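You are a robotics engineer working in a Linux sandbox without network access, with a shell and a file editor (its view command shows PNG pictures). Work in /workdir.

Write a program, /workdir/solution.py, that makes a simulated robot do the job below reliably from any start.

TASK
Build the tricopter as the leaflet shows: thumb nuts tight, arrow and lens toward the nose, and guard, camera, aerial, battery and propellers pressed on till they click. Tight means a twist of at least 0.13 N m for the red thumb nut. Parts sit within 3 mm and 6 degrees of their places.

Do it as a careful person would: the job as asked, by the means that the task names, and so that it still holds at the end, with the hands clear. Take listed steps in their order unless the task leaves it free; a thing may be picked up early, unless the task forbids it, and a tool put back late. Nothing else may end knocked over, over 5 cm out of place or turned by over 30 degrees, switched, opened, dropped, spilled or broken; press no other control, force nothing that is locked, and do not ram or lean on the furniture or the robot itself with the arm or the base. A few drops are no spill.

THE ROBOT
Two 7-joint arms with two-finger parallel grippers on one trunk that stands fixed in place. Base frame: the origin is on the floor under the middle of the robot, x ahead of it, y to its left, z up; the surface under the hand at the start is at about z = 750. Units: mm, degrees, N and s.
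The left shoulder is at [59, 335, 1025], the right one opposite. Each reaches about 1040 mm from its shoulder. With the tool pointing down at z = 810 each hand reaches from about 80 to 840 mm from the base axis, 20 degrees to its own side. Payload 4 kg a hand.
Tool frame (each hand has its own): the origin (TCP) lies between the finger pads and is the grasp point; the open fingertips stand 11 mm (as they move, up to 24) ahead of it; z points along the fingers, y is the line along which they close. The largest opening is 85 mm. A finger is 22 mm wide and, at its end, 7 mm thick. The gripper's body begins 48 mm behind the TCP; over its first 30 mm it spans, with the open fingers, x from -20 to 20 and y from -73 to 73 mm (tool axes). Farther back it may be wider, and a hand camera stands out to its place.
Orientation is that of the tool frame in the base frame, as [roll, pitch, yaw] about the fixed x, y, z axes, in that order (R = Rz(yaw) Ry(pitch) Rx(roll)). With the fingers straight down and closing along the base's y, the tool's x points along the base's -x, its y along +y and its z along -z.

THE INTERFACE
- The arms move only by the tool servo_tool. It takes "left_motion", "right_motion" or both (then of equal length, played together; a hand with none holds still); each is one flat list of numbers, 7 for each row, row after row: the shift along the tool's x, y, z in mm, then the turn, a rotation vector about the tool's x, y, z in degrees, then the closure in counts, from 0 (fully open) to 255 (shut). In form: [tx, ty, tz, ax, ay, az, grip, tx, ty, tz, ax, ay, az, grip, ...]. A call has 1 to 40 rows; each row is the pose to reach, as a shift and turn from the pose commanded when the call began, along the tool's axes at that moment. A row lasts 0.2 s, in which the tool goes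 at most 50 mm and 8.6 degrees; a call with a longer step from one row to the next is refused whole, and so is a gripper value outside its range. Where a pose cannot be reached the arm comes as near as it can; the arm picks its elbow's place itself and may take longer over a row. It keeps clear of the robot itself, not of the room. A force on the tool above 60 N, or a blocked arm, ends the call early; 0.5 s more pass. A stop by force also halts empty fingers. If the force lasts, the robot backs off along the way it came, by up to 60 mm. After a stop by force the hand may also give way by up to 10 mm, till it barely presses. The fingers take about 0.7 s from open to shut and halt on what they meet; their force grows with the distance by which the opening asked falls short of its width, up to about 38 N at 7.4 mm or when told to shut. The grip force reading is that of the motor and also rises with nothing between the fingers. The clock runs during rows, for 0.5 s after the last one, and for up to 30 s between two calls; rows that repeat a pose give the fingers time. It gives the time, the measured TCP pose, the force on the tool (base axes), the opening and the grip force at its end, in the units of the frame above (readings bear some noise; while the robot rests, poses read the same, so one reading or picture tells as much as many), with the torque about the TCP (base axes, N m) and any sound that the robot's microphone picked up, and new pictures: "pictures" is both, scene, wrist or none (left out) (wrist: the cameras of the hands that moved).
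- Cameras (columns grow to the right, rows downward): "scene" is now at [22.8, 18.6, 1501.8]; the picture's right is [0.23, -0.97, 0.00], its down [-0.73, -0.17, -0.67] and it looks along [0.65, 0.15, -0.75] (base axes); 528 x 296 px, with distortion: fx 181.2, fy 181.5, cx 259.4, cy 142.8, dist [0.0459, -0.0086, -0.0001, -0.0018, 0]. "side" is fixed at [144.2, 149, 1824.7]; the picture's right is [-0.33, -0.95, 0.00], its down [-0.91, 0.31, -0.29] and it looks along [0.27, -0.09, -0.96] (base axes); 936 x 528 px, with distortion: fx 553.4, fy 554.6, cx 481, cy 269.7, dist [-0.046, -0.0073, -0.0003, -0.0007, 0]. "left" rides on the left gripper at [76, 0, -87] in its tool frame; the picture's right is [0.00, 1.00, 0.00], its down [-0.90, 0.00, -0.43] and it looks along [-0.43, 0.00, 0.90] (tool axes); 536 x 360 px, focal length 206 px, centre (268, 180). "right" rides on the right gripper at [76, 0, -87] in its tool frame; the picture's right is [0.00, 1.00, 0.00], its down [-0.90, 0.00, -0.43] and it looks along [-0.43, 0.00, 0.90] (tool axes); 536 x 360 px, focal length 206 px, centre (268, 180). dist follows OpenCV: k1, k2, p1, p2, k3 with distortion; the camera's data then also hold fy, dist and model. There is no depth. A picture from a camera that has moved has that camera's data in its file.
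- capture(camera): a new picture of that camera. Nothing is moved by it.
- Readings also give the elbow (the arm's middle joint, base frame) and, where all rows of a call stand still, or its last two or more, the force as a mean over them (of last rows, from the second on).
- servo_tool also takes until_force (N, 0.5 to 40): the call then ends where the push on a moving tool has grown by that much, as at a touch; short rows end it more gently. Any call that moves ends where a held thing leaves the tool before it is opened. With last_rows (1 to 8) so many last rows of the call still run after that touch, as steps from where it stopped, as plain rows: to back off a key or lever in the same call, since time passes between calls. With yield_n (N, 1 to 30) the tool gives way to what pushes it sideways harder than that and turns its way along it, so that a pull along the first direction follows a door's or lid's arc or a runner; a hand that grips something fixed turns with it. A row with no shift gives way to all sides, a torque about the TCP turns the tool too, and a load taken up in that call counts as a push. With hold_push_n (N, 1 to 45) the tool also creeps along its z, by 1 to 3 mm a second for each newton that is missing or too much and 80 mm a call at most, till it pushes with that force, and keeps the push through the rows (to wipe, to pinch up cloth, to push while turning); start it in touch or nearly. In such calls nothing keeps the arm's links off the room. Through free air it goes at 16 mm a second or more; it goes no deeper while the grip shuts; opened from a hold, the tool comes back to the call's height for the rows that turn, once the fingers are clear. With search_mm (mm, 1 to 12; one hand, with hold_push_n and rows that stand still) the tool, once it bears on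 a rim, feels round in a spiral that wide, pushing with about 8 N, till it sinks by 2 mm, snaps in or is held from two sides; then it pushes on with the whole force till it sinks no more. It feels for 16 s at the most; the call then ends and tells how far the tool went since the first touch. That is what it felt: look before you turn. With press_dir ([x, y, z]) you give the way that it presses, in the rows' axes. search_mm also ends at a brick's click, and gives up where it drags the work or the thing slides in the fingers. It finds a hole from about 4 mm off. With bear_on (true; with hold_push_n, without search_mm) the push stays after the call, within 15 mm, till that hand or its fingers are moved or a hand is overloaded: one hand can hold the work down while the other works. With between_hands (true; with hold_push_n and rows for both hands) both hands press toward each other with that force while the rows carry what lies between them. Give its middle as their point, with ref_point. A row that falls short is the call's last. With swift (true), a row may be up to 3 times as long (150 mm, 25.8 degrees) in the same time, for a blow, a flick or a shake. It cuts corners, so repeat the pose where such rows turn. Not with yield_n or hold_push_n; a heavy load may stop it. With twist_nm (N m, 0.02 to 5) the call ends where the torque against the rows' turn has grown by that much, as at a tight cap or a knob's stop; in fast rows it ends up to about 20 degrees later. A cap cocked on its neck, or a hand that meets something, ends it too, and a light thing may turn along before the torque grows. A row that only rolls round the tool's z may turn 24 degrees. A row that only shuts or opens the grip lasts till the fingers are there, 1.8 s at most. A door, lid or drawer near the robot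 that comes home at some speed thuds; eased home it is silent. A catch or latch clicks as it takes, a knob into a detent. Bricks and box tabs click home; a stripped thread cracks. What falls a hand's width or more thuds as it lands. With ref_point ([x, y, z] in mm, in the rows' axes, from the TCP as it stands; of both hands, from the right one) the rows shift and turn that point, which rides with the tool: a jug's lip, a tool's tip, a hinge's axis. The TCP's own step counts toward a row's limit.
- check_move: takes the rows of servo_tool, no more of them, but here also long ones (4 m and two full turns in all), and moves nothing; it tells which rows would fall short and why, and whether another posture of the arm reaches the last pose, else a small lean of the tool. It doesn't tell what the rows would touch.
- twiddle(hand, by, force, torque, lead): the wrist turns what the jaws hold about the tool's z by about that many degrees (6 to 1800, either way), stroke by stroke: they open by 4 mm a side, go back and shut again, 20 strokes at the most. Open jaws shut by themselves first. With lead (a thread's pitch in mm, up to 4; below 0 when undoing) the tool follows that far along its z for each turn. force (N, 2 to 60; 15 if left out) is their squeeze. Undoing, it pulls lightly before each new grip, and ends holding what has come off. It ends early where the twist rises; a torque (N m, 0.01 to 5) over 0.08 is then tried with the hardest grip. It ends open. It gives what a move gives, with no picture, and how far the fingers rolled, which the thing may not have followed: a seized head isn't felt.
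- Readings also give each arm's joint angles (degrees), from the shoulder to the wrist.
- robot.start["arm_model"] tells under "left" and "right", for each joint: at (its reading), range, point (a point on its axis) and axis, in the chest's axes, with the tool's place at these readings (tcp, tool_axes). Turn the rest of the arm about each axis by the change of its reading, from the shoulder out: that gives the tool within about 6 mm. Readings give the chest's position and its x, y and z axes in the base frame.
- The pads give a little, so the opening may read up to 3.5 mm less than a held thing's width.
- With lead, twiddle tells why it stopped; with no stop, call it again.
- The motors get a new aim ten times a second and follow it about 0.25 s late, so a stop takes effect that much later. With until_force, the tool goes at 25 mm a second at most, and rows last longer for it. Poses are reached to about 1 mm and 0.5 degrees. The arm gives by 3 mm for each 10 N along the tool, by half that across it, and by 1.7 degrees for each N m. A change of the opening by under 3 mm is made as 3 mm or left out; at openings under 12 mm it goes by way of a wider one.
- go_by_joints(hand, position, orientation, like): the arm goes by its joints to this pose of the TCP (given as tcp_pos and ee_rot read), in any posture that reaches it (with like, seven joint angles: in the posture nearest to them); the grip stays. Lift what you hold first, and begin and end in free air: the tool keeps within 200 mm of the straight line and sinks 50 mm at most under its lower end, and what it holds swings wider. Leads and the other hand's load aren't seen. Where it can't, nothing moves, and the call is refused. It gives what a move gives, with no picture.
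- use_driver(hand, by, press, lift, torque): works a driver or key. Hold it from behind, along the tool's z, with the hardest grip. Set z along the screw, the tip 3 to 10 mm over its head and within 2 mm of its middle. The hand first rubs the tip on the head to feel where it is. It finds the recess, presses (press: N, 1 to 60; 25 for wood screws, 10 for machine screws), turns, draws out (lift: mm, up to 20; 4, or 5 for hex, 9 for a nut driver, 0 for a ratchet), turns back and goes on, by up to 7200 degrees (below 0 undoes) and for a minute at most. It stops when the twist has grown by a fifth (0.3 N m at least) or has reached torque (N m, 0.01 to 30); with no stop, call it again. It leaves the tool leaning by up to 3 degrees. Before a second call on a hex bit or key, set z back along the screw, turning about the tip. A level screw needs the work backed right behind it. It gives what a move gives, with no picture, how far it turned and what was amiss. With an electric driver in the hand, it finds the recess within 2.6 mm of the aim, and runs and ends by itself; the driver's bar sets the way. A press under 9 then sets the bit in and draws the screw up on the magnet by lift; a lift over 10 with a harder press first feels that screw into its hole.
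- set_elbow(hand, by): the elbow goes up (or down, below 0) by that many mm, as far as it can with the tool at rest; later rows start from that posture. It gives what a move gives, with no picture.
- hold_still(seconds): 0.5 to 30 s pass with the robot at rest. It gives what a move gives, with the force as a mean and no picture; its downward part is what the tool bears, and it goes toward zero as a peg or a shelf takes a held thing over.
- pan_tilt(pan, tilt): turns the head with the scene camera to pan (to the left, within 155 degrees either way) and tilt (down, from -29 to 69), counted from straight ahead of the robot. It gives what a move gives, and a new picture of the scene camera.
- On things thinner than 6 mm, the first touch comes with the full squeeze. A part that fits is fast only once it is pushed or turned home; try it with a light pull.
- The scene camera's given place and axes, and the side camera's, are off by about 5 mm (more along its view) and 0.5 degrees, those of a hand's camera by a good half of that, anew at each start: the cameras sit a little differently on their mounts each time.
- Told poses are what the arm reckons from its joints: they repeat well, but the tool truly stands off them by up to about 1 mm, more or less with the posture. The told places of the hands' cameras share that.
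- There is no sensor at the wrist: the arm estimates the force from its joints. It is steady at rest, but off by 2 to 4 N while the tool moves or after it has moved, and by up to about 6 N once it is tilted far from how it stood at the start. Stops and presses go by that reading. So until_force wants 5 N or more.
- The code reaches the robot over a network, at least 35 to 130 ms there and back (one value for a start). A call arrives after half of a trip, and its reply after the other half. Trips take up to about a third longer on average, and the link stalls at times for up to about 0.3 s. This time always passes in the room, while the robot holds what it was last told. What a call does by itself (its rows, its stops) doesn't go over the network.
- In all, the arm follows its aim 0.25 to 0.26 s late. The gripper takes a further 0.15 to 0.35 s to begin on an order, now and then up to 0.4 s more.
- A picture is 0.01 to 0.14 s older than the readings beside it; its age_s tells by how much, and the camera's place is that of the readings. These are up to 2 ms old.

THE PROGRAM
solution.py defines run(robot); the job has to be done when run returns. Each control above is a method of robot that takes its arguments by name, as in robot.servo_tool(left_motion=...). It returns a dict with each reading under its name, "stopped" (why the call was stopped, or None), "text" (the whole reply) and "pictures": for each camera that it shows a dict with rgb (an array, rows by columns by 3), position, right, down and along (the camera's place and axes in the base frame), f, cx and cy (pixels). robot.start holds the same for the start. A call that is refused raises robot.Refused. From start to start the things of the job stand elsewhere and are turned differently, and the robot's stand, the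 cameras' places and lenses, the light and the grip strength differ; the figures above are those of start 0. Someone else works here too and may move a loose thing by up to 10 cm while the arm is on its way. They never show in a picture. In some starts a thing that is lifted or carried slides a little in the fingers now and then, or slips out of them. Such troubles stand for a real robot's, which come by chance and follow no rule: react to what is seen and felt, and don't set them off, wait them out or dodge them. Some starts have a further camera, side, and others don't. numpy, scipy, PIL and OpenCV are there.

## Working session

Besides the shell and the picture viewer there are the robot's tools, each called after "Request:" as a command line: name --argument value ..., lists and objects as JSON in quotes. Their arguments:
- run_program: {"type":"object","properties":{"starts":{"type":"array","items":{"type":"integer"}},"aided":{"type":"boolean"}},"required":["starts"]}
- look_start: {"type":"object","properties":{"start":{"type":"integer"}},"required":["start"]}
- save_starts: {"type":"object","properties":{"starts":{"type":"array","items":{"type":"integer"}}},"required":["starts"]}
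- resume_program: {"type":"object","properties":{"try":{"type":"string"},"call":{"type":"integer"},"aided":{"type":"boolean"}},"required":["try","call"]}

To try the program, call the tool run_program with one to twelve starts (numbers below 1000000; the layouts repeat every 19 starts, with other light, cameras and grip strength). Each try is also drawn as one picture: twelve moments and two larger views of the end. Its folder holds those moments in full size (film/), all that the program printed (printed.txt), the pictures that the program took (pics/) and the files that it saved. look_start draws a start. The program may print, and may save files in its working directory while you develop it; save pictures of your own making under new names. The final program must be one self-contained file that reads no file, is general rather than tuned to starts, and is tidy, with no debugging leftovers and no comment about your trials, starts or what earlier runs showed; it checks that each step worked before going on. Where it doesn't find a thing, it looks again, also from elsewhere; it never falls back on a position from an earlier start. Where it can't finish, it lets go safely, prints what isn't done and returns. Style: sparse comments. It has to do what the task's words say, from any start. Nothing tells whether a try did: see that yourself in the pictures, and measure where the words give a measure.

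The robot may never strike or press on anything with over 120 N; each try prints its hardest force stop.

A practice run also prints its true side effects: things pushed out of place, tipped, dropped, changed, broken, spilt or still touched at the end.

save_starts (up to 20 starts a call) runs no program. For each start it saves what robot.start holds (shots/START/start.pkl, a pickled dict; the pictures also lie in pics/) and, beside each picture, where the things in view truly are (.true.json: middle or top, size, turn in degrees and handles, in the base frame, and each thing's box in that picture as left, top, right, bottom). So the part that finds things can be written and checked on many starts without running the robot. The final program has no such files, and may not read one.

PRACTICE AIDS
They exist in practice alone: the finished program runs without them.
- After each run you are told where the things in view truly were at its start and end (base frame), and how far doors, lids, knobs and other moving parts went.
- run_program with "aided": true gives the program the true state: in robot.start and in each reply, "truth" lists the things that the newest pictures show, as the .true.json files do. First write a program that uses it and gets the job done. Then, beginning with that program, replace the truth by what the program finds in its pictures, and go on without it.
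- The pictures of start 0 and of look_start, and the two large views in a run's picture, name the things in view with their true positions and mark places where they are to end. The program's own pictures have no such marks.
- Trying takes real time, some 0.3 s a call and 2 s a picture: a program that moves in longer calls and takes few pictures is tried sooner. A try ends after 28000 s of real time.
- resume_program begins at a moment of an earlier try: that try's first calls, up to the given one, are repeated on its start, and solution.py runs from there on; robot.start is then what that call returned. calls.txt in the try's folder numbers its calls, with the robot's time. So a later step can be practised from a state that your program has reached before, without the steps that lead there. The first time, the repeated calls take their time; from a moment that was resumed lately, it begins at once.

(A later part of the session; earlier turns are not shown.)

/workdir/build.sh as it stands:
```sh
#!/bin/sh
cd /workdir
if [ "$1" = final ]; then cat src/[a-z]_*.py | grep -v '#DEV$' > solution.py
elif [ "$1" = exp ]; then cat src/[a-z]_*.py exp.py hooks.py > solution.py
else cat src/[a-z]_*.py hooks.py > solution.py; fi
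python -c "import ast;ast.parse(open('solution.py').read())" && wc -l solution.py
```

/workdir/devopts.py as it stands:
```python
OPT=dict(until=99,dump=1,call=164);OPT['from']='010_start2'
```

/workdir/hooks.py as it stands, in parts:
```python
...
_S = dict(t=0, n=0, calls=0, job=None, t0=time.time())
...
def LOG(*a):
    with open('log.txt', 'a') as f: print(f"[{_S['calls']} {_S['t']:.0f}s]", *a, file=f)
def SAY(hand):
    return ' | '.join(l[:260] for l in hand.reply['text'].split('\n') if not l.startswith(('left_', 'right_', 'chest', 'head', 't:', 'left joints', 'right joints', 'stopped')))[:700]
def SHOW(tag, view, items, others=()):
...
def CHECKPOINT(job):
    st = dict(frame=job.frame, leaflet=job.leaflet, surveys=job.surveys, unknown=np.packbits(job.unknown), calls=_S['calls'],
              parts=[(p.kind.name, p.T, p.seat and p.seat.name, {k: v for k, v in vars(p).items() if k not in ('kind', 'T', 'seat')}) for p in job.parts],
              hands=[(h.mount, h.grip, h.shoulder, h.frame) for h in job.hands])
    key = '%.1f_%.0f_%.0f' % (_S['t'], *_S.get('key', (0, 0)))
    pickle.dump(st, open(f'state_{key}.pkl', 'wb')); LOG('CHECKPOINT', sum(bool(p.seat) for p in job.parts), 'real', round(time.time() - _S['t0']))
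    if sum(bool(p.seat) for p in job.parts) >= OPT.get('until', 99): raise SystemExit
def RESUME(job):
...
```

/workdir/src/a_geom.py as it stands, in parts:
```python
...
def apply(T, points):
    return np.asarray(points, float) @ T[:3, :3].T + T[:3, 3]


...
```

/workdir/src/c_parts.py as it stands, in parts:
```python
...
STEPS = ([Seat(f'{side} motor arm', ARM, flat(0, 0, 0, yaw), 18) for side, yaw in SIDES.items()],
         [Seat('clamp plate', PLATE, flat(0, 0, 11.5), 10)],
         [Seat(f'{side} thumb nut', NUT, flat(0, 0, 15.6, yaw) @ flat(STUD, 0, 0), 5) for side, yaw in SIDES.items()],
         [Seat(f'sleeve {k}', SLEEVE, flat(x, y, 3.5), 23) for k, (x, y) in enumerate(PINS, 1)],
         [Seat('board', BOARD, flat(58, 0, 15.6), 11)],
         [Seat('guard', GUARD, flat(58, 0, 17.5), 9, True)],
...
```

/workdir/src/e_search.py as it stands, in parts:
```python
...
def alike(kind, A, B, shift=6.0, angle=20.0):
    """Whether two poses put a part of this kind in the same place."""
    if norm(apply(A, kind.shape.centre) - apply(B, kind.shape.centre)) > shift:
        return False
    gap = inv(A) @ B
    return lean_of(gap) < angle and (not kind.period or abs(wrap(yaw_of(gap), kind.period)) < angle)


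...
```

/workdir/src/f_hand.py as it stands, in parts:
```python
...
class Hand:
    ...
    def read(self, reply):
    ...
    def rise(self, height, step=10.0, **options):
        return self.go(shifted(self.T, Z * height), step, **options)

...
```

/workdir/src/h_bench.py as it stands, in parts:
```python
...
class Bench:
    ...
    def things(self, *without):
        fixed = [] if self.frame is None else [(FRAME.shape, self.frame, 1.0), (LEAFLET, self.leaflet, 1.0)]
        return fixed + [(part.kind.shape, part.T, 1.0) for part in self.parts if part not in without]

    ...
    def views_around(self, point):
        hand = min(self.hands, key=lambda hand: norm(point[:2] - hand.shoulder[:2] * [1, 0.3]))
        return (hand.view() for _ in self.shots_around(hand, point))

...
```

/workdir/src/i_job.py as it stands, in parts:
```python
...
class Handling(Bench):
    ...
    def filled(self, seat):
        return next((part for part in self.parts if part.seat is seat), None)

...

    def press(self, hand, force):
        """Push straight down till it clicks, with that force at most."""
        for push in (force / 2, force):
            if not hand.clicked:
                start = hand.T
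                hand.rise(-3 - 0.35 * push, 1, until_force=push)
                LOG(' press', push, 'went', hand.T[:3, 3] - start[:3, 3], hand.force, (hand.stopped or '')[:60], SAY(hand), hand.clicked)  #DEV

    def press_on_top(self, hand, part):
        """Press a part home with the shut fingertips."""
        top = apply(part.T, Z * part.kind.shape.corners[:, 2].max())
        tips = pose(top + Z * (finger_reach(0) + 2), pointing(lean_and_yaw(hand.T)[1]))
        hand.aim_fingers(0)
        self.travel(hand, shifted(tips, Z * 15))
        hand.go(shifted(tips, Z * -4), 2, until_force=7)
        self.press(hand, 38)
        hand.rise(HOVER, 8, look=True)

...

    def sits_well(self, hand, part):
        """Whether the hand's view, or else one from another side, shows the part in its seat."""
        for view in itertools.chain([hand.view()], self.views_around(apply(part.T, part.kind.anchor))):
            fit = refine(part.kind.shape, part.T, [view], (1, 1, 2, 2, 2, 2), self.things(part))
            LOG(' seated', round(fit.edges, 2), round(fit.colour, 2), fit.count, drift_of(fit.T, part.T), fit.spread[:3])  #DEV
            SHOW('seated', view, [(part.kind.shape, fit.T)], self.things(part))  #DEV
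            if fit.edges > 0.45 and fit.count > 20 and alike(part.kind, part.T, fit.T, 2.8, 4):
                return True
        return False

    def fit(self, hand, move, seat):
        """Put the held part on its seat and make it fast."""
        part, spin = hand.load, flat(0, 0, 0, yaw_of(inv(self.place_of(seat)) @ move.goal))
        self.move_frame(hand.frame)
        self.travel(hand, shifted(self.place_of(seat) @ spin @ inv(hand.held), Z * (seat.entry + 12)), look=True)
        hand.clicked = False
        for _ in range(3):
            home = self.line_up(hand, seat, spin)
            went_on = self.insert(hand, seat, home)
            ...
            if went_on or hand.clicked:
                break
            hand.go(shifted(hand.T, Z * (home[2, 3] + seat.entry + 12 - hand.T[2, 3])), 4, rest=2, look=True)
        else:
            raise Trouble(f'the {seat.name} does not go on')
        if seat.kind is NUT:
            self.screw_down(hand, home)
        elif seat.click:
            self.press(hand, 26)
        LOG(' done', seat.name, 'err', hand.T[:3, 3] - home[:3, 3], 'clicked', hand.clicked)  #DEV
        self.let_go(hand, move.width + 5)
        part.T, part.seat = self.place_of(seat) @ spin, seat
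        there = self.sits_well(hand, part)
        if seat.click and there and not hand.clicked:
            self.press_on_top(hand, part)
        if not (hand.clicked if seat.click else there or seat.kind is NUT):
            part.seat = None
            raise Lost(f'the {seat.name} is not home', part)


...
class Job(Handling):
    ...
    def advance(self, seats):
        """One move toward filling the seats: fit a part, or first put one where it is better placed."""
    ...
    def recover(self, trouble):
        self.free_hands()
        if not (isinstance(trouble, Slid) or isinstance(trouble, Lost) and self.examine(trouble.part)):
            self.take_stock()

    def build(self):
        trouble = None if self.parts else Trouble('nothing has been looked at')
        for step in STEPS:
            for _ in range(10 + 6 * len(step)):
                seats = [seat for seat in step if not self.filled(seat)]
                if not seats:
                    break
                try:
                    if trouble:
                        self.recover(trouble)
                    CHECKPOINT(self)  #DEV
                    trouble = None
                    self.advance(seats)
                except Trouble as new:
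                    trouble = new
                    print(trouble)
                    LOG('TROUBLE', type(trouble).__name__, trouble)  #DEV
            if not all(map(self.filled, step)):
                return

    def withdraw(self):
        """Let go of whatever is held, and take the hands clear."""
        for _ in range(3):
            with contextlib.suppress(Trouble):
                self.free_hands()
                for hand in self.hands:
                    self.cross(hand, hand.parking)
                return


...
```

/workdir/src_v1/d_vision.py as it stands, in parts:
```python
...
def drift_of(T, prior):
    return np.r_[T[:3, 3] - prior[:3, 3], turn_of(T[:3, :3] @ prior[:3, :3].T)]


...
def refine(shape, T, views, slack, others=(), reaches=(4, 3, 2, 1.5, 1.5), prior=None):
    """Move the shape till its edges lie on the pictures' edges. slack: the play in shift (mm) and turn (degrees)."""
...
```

```bash
cd /workdir; python - <<'EOF'
import re
p='src/i_job.py'; s=open(p).read()
old=s[s.index("    def press(self, hand, force):"):s.index("    def press_on_top")]
new='''    def press(self, hand, *forces):
        """Push straight down, with each of the forces in turn, till it clicks."""
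        for force in forces:
            if not hand.clicked:
                start, push = hand.T, np.clip(force - hand.force[2], 6, 40)
                hand.rise(-2 - 0.75 * push, 2, until_force=push)
                LOG(' press', force, 'went', hand.T[:3, 3] - start[:3, 3], hand.force, (hand.stopped or '')[:60], SAY(hand), hand.clicked)  #DEV

'''
s=s.replace(old,new)
s=s.replace("self.press(hand, 38)","self.press(hand, 30, 42)").replace("self.press(hand, 26)","self.press(hand, 25, 36)")
old=s[s.index("    def sits_well"):s.index("    def fit(self")]
new='''    def sits_well(self, hand, part, play=2.8):
        """Whether the hand's view, or else one from another side, shows the part in its seat."""
        for view in itertools.chain([hand.view()], self.views_around(apply(part.T, part.kind.anchor))):
            fit = refine(part.kind.shape, part.T, [view], (1, 1, 2, 2, 2, 2), self.things(part))
            LOG(' seated', round(fit.edges, 2), round(fit.colour, 2), fit.count, drift_of(fit.T, part.T), fit.spread[:3])  #DEV
            SHOW('seated', view, [(part.kind.shape, fit.T)], self.things(part))  #DEV
            if fit.edges > 0.45 and fit.count > 20 and alike(part.kind, part.T, fit.T, play, 1.5 * play):
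                return True
        return False

'''
s=s.replace(old,new)
s=s.replace('''        there = self.sits_well(hand, part)
        if seat.click and there''','''        there = self.sits_well(hand, part, 6 if seat.click else 2.8)
        if seat.click and there''')
old=s[s.index("    def build(self):"):s.index("    def withdraw")]
new='''    def fill(self, step):
        """Fit one more part of the step, in spite of troubles; False if they keep coming."""
        seats, trouble, seen = [seat for seat in step if not self.filled(seat)], None, collections.Counter()
        for _ in range(16):
            try:
                if trouble or not self.parts:
                    self.recover(trouble)
                CHECKPOINT(self)  #DEV
                trouble = None
                self.advance(seats)
            except Trouble as new:
                trouble = new
                seen[str(trouble)] += 1
                print(trouble)
                LOG('TROUBLE', type(trouble).__name__, trouble)  #DEV
            if any(map(self.filled, seats)):
                return True
            if seen[str(trouble)] > 3:
                break
        return False

    def build(self):
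        for step in STEPS:
            while not all(map(self.filled, step)):
                if not self.fill(step):
                    return

'''
s=s.replace(old,new)
open(p,'w').write(s)
p='hooks.py'; s=open(p).read()
s=s.replace("    if sum(bool(p.seat) for p in job.parts) >= OPT.get('until', 99): raise SystemExit","    if sum(bool(p.seat) for p in job.parts) >= OPT.get('until', 99) or time.time() - _S['t0'] > OPT.get('limit', 7200) or os.path.exists('/workdir/STOP'): raise SystemExit")
open(p,'w').write(s)
EOF
echo "OPT=dict(until=99,dump=1,limit=5400)" > devopts.py; ./build.sh; df -h /workdir | tail -1; du -sh runs
```

```text
1899 solution.py
/dev/vda        252G  2.3G   79G   3% /
789M	runs
```

Request:
run_program --starts '[19,20,21,22,23,24]'

```text
start 19: the program ran to its end; ended at 1498 s after 553 calls; force stops 0; side effects: none; picture: runs/016_start19/film.png
truly, at the start (base frame, mm): motor arm middle [356.0, 235.0, 768.0], turned -105.0 degrees; motor arm middle [316.0, 100.0, 768.0], turned -91.0 degrees; motor arm middle [457.0, 322.0, 768.0], turned 100.0 degrees; clamp plate middle [564.0, 321.0, 756.0], turned -72.0 degrees; damper sleeve middle [560.0, 167.0, 756.0], turned 154.0 degrees; damper sleeve middle [425.0, -70.0, 756.0], turned 84.0 degrees; damper sleeve middle [512.0, 135.0, 756.0], turned 149.0 degrees; damper sleeve middle [587.0, -145.0, 756.0], turned -114.0 degrees; flight board middle [640.0, -195.0, 764.0], turned -69.0 degrees; red thumb nut middle [509.0, 191.0, 757.0], turned 151.0 degrees; red thumb nut middle [499.0, -108.0, 757.0], turned -54.0 degrees; red thumb nut middle [404.0, 143.0, 757.0], turned -135.0 degrees; board guard middle [562.0, -91.0, 760.0], turned -70.0 degrees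; small camera middle [781.0, -267.0, 760.0], turned 31.0 degrees; flight battery middle [434.0, -194.0, 759.0], turned -80.0 degrees; stub aerial middle [417.0, -249.0, 756.0], turned -68.0 degrees
truly, at the end (base frame, mm): motor arm middle [501.0, -35.0, 768.0], turned -90.0 degrees; motor arm middle [436.0, 30.0, 769.0], turned -179.0 degrees; motor arm middle [502.0, 95.0, 768.0], turned 89.0 degrees; clamp plate middle [493.0, 30.0, 768.0], turned -90.0 degrees; damper sleeve middle [543.0, 47.0, 760.0], turned 171.0 degrees; damper sleeve middle [575.0, 46.0, 760.0], turned 85.0 degrees; damper sleeve middle [543.0, 14.0, 760.0], turned -93.0 degrees; damper sleeve middle [575.0, 14.0, 760.0], turned -94.0 degrees; flight board middle [560.0, 30.0, 770.0], turned -90.0 degrees; red thumb nut middle [501.0, 67.0, 773.0], turned 86.0 degrees; red thumb nut middle [501.0, -7.0, 773.0], turned -78.0 degrees; red thumb nut middle [464.0, 30.0, 773.0], turned 166.0 degrees; board guard middle [559.0, 30.0, 779.0], turned -90.0 degrees; small camera middle [614.0, 30.0, 765.0], turned -90.0 degrees; flight battery middle [504.0, 30.0, 775.0], turned -90.0 degrees; stub aerial middle [465.0, -2.0, 773.0], turned 115.0 degrees
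the propeller slid in the fingers
the tricopter is built

start 20: the program ran to its end; ended at 1100 s after 385 calls; force stops 0; side effects: none; picture: runs/016_start20/film.png
truly, at the start (base frame, mm): motor arm middle [369.0, 281.0, 768.0], turned -54.0 degrees; motor arm middle [557.0, 274.0, 768.0], turned -108.0 degrees; motor arm middle [508.0, 141.0, 768.0], turned -146.0 degrees; clamp plate middle [723.0, 319.0, 756.0], turned 162.0 degrees; damper sleeve middle [516.0, -73.0, 756.0], turned -101.0 degrees; damper sleeve middle [624.0, 129.0, 756.0], turned 61.0 degrees; damper sleeve middle [390.0, -95.0, 756.0], turned 48.0 degrees; damper sleeve middle [543.0, -112.0, 756.0], turned 155.0 degrees; flight board middle [522.0, -212.0, 764.0], turned -55.0 degrees; red thumb nut middle [676.0, 131.0, 757.0], turned -131.0 degrees; red thumb nut middle [381.0, 10.0, 757.0], turned 19.0 degrees; red thumb nut middle [417.0, 153.0, 757.0], turned -177.0 degrees; board guard middle [339.0, -234.0, 760.0], turned 101.0 degrees; small camera middle [591.0, -281.0, 760.0], turned -115.0 degrees; flight battery middle [412.0, -309.0, 759.0], turned -75.0 degrees; stub aerial middle [567.0, -68.0, 756.0], turned 178.0 degrees
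truly, at the end (base frame, mm): motor arm middle [436.0, 30.0, 768.0], turned -180.0 degrees; motor arm middle [501.0, -35.0, 768.0], turned -89.0 degrees; motor arm middle [502.0, 95.0, 768.0], turned 90.0 degrees; clamp plate middle [493.0, 31.0, 768.0], turned -90.0 degrees; damper sleeve middle [560.0, 119.0, 756.0], turned -86.0 degrees; damper sleeve middle [624.0, 129.0, 756.0], turned 61.0 degrees; damper sleeve middle [390.0, -95.0, 756.0], turned 48.0 degrees; damper sleeve middle [543.0, -112.0, 756.0], turned 155.0 degrees; flight board middle [522.0, -212.0, 764.0], turned -55.0 degrees; red thumb nut middle [464.0, 31.0, 773.0], turned 176.0 degrees; red thumb nut middle [501.0, 68.0, 773.0], turned -19.0 degrees; red thumb nut middle [381.0, -39.0, 757.0], turned 150.0 degrees; board guard middle [339.0, -234.0, 760.0], turned 101.0 degrees; small camera middle [591.0, -281.0, 760.0], turned -115.0 degrees; flight battery middle [412.0, -309.0, 759.0], turned -75.0 degrees; stub aerial middle [567.0, -68.0, 756.0], turned 178.0 degrees
the thumb nut slid in the fingers
the thumb nut slid in the fingers
a thumb nut did not take
the tail thumb nut does not go on
the thumb nut slid in the fingers
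the thumb nut slid in the fingers
the thumb nut slid in the fingers
not done: right thumb nut, tail thumb nut, sleeve 1, sleeve 2, sleeve 3, sleeve 4, board, guard, aerial, camera, battery, left propeller, right propeller, tail propeller

start 21: the program ran to its end; ended at 1482 s after 528 calls; force stops 0; side effects: none; picture: runs/016_start21/film.png
truly, at the start (base frame, mm): motor arm middle [547.0, 185.0, 768.0], turned 173.0 degrees; motor arm middle [486.0, 314.0, 768.0], turned -73.0 degrees; motor arm middle [413.0, 198.0, 768.0], turned -18.0 degrees; clamp plate middle [607.0, 363.0, 756.0], turned 180.0 degrees; damper sleeve middle [457.0, 8.0, 756.0], turned 167.0 degrees; damper sleeve middle [711.0, -124.0, 756.0], turned 140.0 degrees; damper sleeve middle [602.0, 268.0, 756.0], turned -66.0 degrees; damper sleeve middle [719.0, -195.0, 756.0], turned 25.0 degrees; flight board middle [651.0, -85.0, 764.0], turned -110.0 degrees; red thumb nut middle [418.0, 319.0, 757.0], turned -101.0 degrees; red thumb nut middle [681.0, 260.0, 757.0], turned -113.0 degrees; red thumb nut middle [694.0, 357.0, 757.0], turned 141.0 degrees; board guard middle [649.0, -207.0, 760.0], turned 176.0 degrees; small camera middle [808.0, -249.0, 760.0], turned 123.0 degrees; flight battery middle [564.0, -129.0, 759.0], turned -79.0 degrees; stub aerial middle [636.0, -11.0, 756.0], turned 82.0 degrees
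truly, at the end (base frame, mm): motor arm middle [551.0, 146.0, 768.0], turned 90.0 degrees; motor arm middle [486.0, 80.0, 769.0], turned -179.0 degrees; motor arm middle [552.0, 15.0, 768.0], turned -89.0 degrees; clamp plate middle [544.0, 81.0, 768.0], turned -90.0 degrees; damper sleeve middle [625.0, 64.0, 760.0], turned -175.0 degrees; damper sleeve middle [593.0, 96.0, 760.0], turned 137.0 degrees; damper sleeve middle [625.0, 96.0, 760.0], turned -79.0 degrees; damper sleeve middle [593.0, 64.0, 760.0], turned 175.0 degrees; flight board middle [610.0, 80.0, 770.0], turned -90.0 degrees; red thumb nut middle [551.0, 117.0, 773.0], turned 154.0 degrees; red thumb nut middle [551.0, 43.0, 773.0], turned 167.0 degrees; red thumb nut middle [514.0, 81.0, 773.0], turned 53.0 degrees; board guard middle [609.0, 80.0, 779.0], turned 180.0 degrees; small camera middle [664.0, 80.0, 765.0], turned -91.0 degrees; flight battery middle [555.0, 81.0, 775.0], turned 90.0 degrees; stub aerial middle [515.0, 49.0, 773.0], turned -17.0 degrees
the tricopter is built

start 22: the program ran to its end; ended at 1692 s after 588 calls; force stops 0; side effects: none; picture: runs/016_start22/film.png
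truly, at the start (base frame, mm): motor arm middle [614.0, 195.0, 768.0], turned 171.0 degrees; motor arm middle [449.0, 2.0, 768.0], turned -65.0 degrees; motor arm middle [410.0, 317.0, 768.0], turned 149.0 degrees; clamp plate middle [704.0, 353.0, 756.0], turned -14.0 degrees; damper sleeve middle [660.0, -20.0, 756.0], turned -125.0 degrees; damper sleeve middle [418.0, 127.0, 756.0], turned 157.0 degrees; damper sleeve middle [710.0, 7.0, 756.0], turned 131.0 degrees; damper sleeve middle [459.0, -105.0, 756.0], turned 176.0 degrees; flight board middle [680.0, -70.0, 764.0], turned -91.0 degrees; red thumb nut middle [703.0, 275.0, 757.0], turned -75.0 degrees; red thumb nut middle [434.0, 177.0, 757.0], turned -45.0 degrees; red thumb nut middle [635.0, 250.0, 757.0], turned -57.0 degrees; board guard middle [413.0, -218.0, 760.0], turned 130.0 degrees; small camera middle [584.0, -134.0, 760.0], turned -63.0 degrees; flight battery middle [739.0, -298.0, 759.0], turned -162.0 degrees; stub aerial middle [377.0, -133.0, 756.0], turned -3.0 degrees
truly, at the end (base frame, mm): motor arm middle [551.0, 145.0, 768.0], turned 91.0 degrees; motor arm middle [486.0, 80.0, 769.0], turned -179.0 degrees; motor arm middle [552.0, 15.0, 768.0], turned -89.0 degrees; clamp plate middle [543.0, 80.0, 768.0], turned -90.0 degrees; damper sleeve middle [594.0, 96.0, 760.0], turned 111.0 degrees; damper sleeve middle [625.0, 64.0, 760.0], turned 143.0 degrees; damper sleeve middle [626.0, 96.0, 760.0], turned 144.0 degrees; damper sleeve middle [593.0, 64.0, 760.0], turned 146.0 degrees; flight board middle [610.0, 80.0, 770.0], turned -90.0 degrees; red thumb nut middle [551.0, 43.0, 773.0], turned -138.0 degrees; red thumb nut middle [551.0, 117.0, 773.0], turned -107.0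 degrees; red thumb nut middle [514.0, 80.0, 773.0], turned 127.0 degrees; board guard middle [609.0, 80.0, 779.0], turned 180.0 degrees; small camera middle [664.0, 80.0, 765.0], turned -90.0 degrees; flight battery middle [555.0, 80.0, 777.0], turned 90.0 degrees; stub aerial middle [515.0, 48.0, 773.0], turned 157.0 degrees
the thumb nut slid in the fingers
the thumb nut slid in the fingers
the sleeve slid in the fingers
the guard is not where it was
the aerial is not where it was
the aerial is not where it was
the tricopter is built

start 23: the program ran to its end; ended at 1565 s after 563 calls; force stops 0; side effects: none; picture: runs/016_start23/film.png
truly, at the start (base frame, mm): motor arm middle [534.0, 236.0, 768.0], turned 91.0 degrees; motor arm middle [412.0, 89.0, 768.0], turned 52.0 degrees; motor arm middle [422.0, 258.0, 768.0], turned 163.0 degrees; clamp plate middle [636.0, 370.0, 756.0], turned 67.0 degrees; damper sleeve middle [662.0, -262.0, 756.0], turned -105.0 degrees; damper sleeve middle [637.0, 155.0, 756.0], turned 67.0 degrees; damper sleeve middle [743.0, -214.0, 756.0], turned 144.0 degrees; damper sleeve middle [698.0, 179.0, 756.0], turned -129.0 degrees; flight board middle [745.0, -94.0, 764.0], turned -103.0 degrees; red thumb nut middle [403.0, 382.0, 757.0], turned 139.0 degrees; red thumb nut middle [493.0, 406.0, 757.0], turned 171.0 degrees; red thumb nut middle [627.0, 245.0, 757.0], turned -118.0 degrees; board guard middle [515.0, -47.0, 760.0], turned -24.0 degrees; small camera middle [699.0, -30.0, 760.0], turned -104.0 degrees; flight battery middle [428.0, -39.0, 759.0], turned 72.0 degrees; stub aerial middle [698.0, -188.0, 756.0], turned 91.0 degrees
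truly, at the end (base frame, mm): motor arm middle [550.0, 146.0, 768.0], turned 92.0 degrees; motor arm middle [486.0, 80.0, 769.0], turned -179.0 degrees; motor arm middle [552.0, 15.0, 768.0], turned -89.0 degrees; clamp plate middle [543.0, 80.0, 768.0], turned -90.0 degrees; damper sleeve middle [593.0, 65.0, 760.0], turned -149.0 degrees; damper sleeve middle [625.0, 96.0, 760.0], turned 54.0 degrees; damper sleeve middle [593.0, 96.0, 760.0], turned 143.0 degrees; damper sleeve middle [625.0, 64.0, 760.0], turned -140.0 degrees; flight board middle [609.0, 80.0, 770.0], turned -90.0 degrees; red thumb nut middle [551.0, 117.0, 773.0], turned 21.0 degrees; red thumb nut middle [514.0, 80.0, 773.0], turned 100.0 degrees; red thumb nut middle [551.0, 43.0, 773.0], turned 171.0 degrees; board guard middle [609.0, 80.0, 779.0], turned 0.0 degrees; small camera middle [664.0, 80.0, 765.0], turned -91.0 degrees; flight battery middle [554.0, 80.0, 776.0], turned 90.0 degrees; stub aerial middle [515.0, 48.0, 773.0], turned -92.0 degrees
the thumb nut slid in the fingers
the battery slid in the fingers
the battery does not go on
the battery does not go on
the tricopter is built

start 24: the program ran to its end; ended at 1648 s after 599 calls; force stops 0; side effects: none; picture: runs/016_start24/film.png
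truly, at the start (base frame, mm): motor arm middle [459.0, 189.0, 768.0], turned -165.0 degrees; motor arm middle [472.0, 367.0, 768.0], turned -136.0 degrees; motor arm middle [562.0, 334.0, 768.0], turned -77.0 degrees; clamp plate middle [662.0, 234.0, 756.0], turned 90.0 degrees; damper sleeve middle [773.0, 2.0, 756.0], turned 171.0 degrees; damper sleeve middle [630.0, -167.0, 756.0], turned -90.0 degrees; damper sleeve middle [671.0, -166.0, 756.0], turned -166.0 degrees; damper sleeve middle [602.0, -61.0, 756.0], turned -95.0 degrees; flight board middle [662.0, -80.0, 764.0], turned -71.0 degrees; red thumb nut middle [565.0, 191.0, 757.0], turned -83.0 degrees; red thumb nut middle [701.0, 0.0, 757.0], turned -93.0 degrees; red thumb nut middle [758.0, 247.0, 757.0], turned 177.0 degrees; board guard middle [577.0, -136.0, 760.0], turned 155.0 degrees; small camera middle [465.0, -112.0, 760.0], turned -54.0 degrees; flight battery middle [783.0, -188.0, 759.0], turned 24.0 degrees; stub aerial middle [777.0, -66.0, 756.0], turned -3.0 degrees
truly, at the end (base frame, mm): motor arm middle [601.0, 15.0, 768.0], turned -90.0 degrees; motor arm middle [536.0, 80.0, 769.0], turned 180.0 degrees; motor arm middle [601.0, 146.0, 768.0], turned 90.0 degrees; clamp plate middle [593.0, 80.0, 768.0], turned -90.0 degrees; damper sleeve middle [643.0, 65.0, 760.0], turned 142.0 degrees; damper sleeve middle [675.0, 65.0, 760.0], turned -75.0 degrees; damper sleeve middle [643.0, 97.0, 760.0], turned 163.0 degrees; damper sleeve middle [675.0, 97.0, 760.0], turned -89.0 degrees; flight board middle [660.0, 81.0, 770.0], turned -90.0 degrees; red thumb nut middle [601.0, 44.0, 773.0], turned -143.0 degrees; red thumb nut middle [601.0, 118.0, 773.0], turned -79.0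 degrees; red thumb nut middle [564.0, 81.0, 773.0], turned 86.0 degrees; board guard middle [659.0, 80.0, 779.0], turned 180.0 degrees; small camera middle [714.0, 80.0, 765.0], turned -91.0 degrees; flight battery middle [605.0, 80.0, 776.0], turned 90.0 degrees; stub aerial middle [565.0, 49.0, 773.0], turned 133.0 degrees
missed the sleeve
the thumb nut slid in the fingers
the thumb nut slid in the fingers
the thumb nut slid in the fingers
the thumb nut slid in the fingers
the right hand fell short on its way (None)
the tricopter is built
```

```bash
cd /workdir; for s in 19 20 21 22 23 24; do echo "== $s"; grep "CHECKPOINT" runs/016_start$s/log.txt | tail -1; grep -n "TROUBLE" runs/016_start$s/log.txt | cut -c1-150; done; ls runs/016_start19 | grep -v "^v\|^state"; cat runs/016_start19/printed.txt | head
```

```text
== 19
[536 1452s] CHECKPOINT 18 real 2691
393:[519 1410s] TROUBLE Slid the propeller slid in the fingers
== 20
[373 1070s] CHECKPOINT 5 real 1981
91:[85 315s] TROUBLE Slid the thumb nut slid in the fingers
142:[176 514s] TROUBLE Slid the thumb nut slid in the fingers
199:[300 801s] TROUBLE Lost a thumb nut did not take
226:[331 925s] TROUBLE Trouble the tail thumb nut does not go on
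248:[358 1036s] TROUBLE Slid the thumb nut slid in the fingers
258:[368 1059s] TROUBLE Slid the thumb nut slid in the fingers
268:[378 1082s] TROUBLE Slid the thumb nut slid in the fingers
== 21
[511 1427s] CHECKPOINT 18 real 2736
== 22
[573 1643s] CHECKPOINT 18 real 3192
126:[162 487s] TROUBLE Slid the thumb nut slid in the fingers
136:[172 510s] TROUBLE Slid the thumb nut slid in the fingers
281:[409 1062s] TROUBLE Slid the sleeve slid in the fingers
311:[440 1164s] TROUBLE Lost the guard is not where it was
341:[480 1327s] TROUBLE Lost the aerial is not where it was
346:[485 1354s] TROUBLE Lost the aerial is not where it was
== 23
[547 1524s] CHECKPOINT 18 real 3274
173:[232 606s] TROUBLE Slid the thumb nut slid in the fingers
334:[421 1092s] TROUBLE Slid the battery slid in the fingers
370:[449 1191s] TROUBLE Trouble the battery does not go on
411:[493 1347s] TROUBLE Trouble the battery does not go on
== 24
[583 1600s] CHECKPOINT 18 real 3081
39:[34 155s] TROUBLE Lost missed the sleeve
139:[171 518s] TROUBLE Slid the thumb nut slid in the fingers
200:[276 752s] TROUBLE Slid the thumb nut slid in the fingers
210:[286 775s] TROUBLE Slid the thumb nut slid in the fingers
220:[296 798s] TROUBLE Slid the thumb nut slid in the fingers
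485:[597 1640s] TROUBLE Trouble the right hand fell short on its way (None)
calls.txt
film
film.png
log.txt
pics
printed.txt
replies.txt
solution.py
the propeller slid in the fingers
the tricopter is built
```

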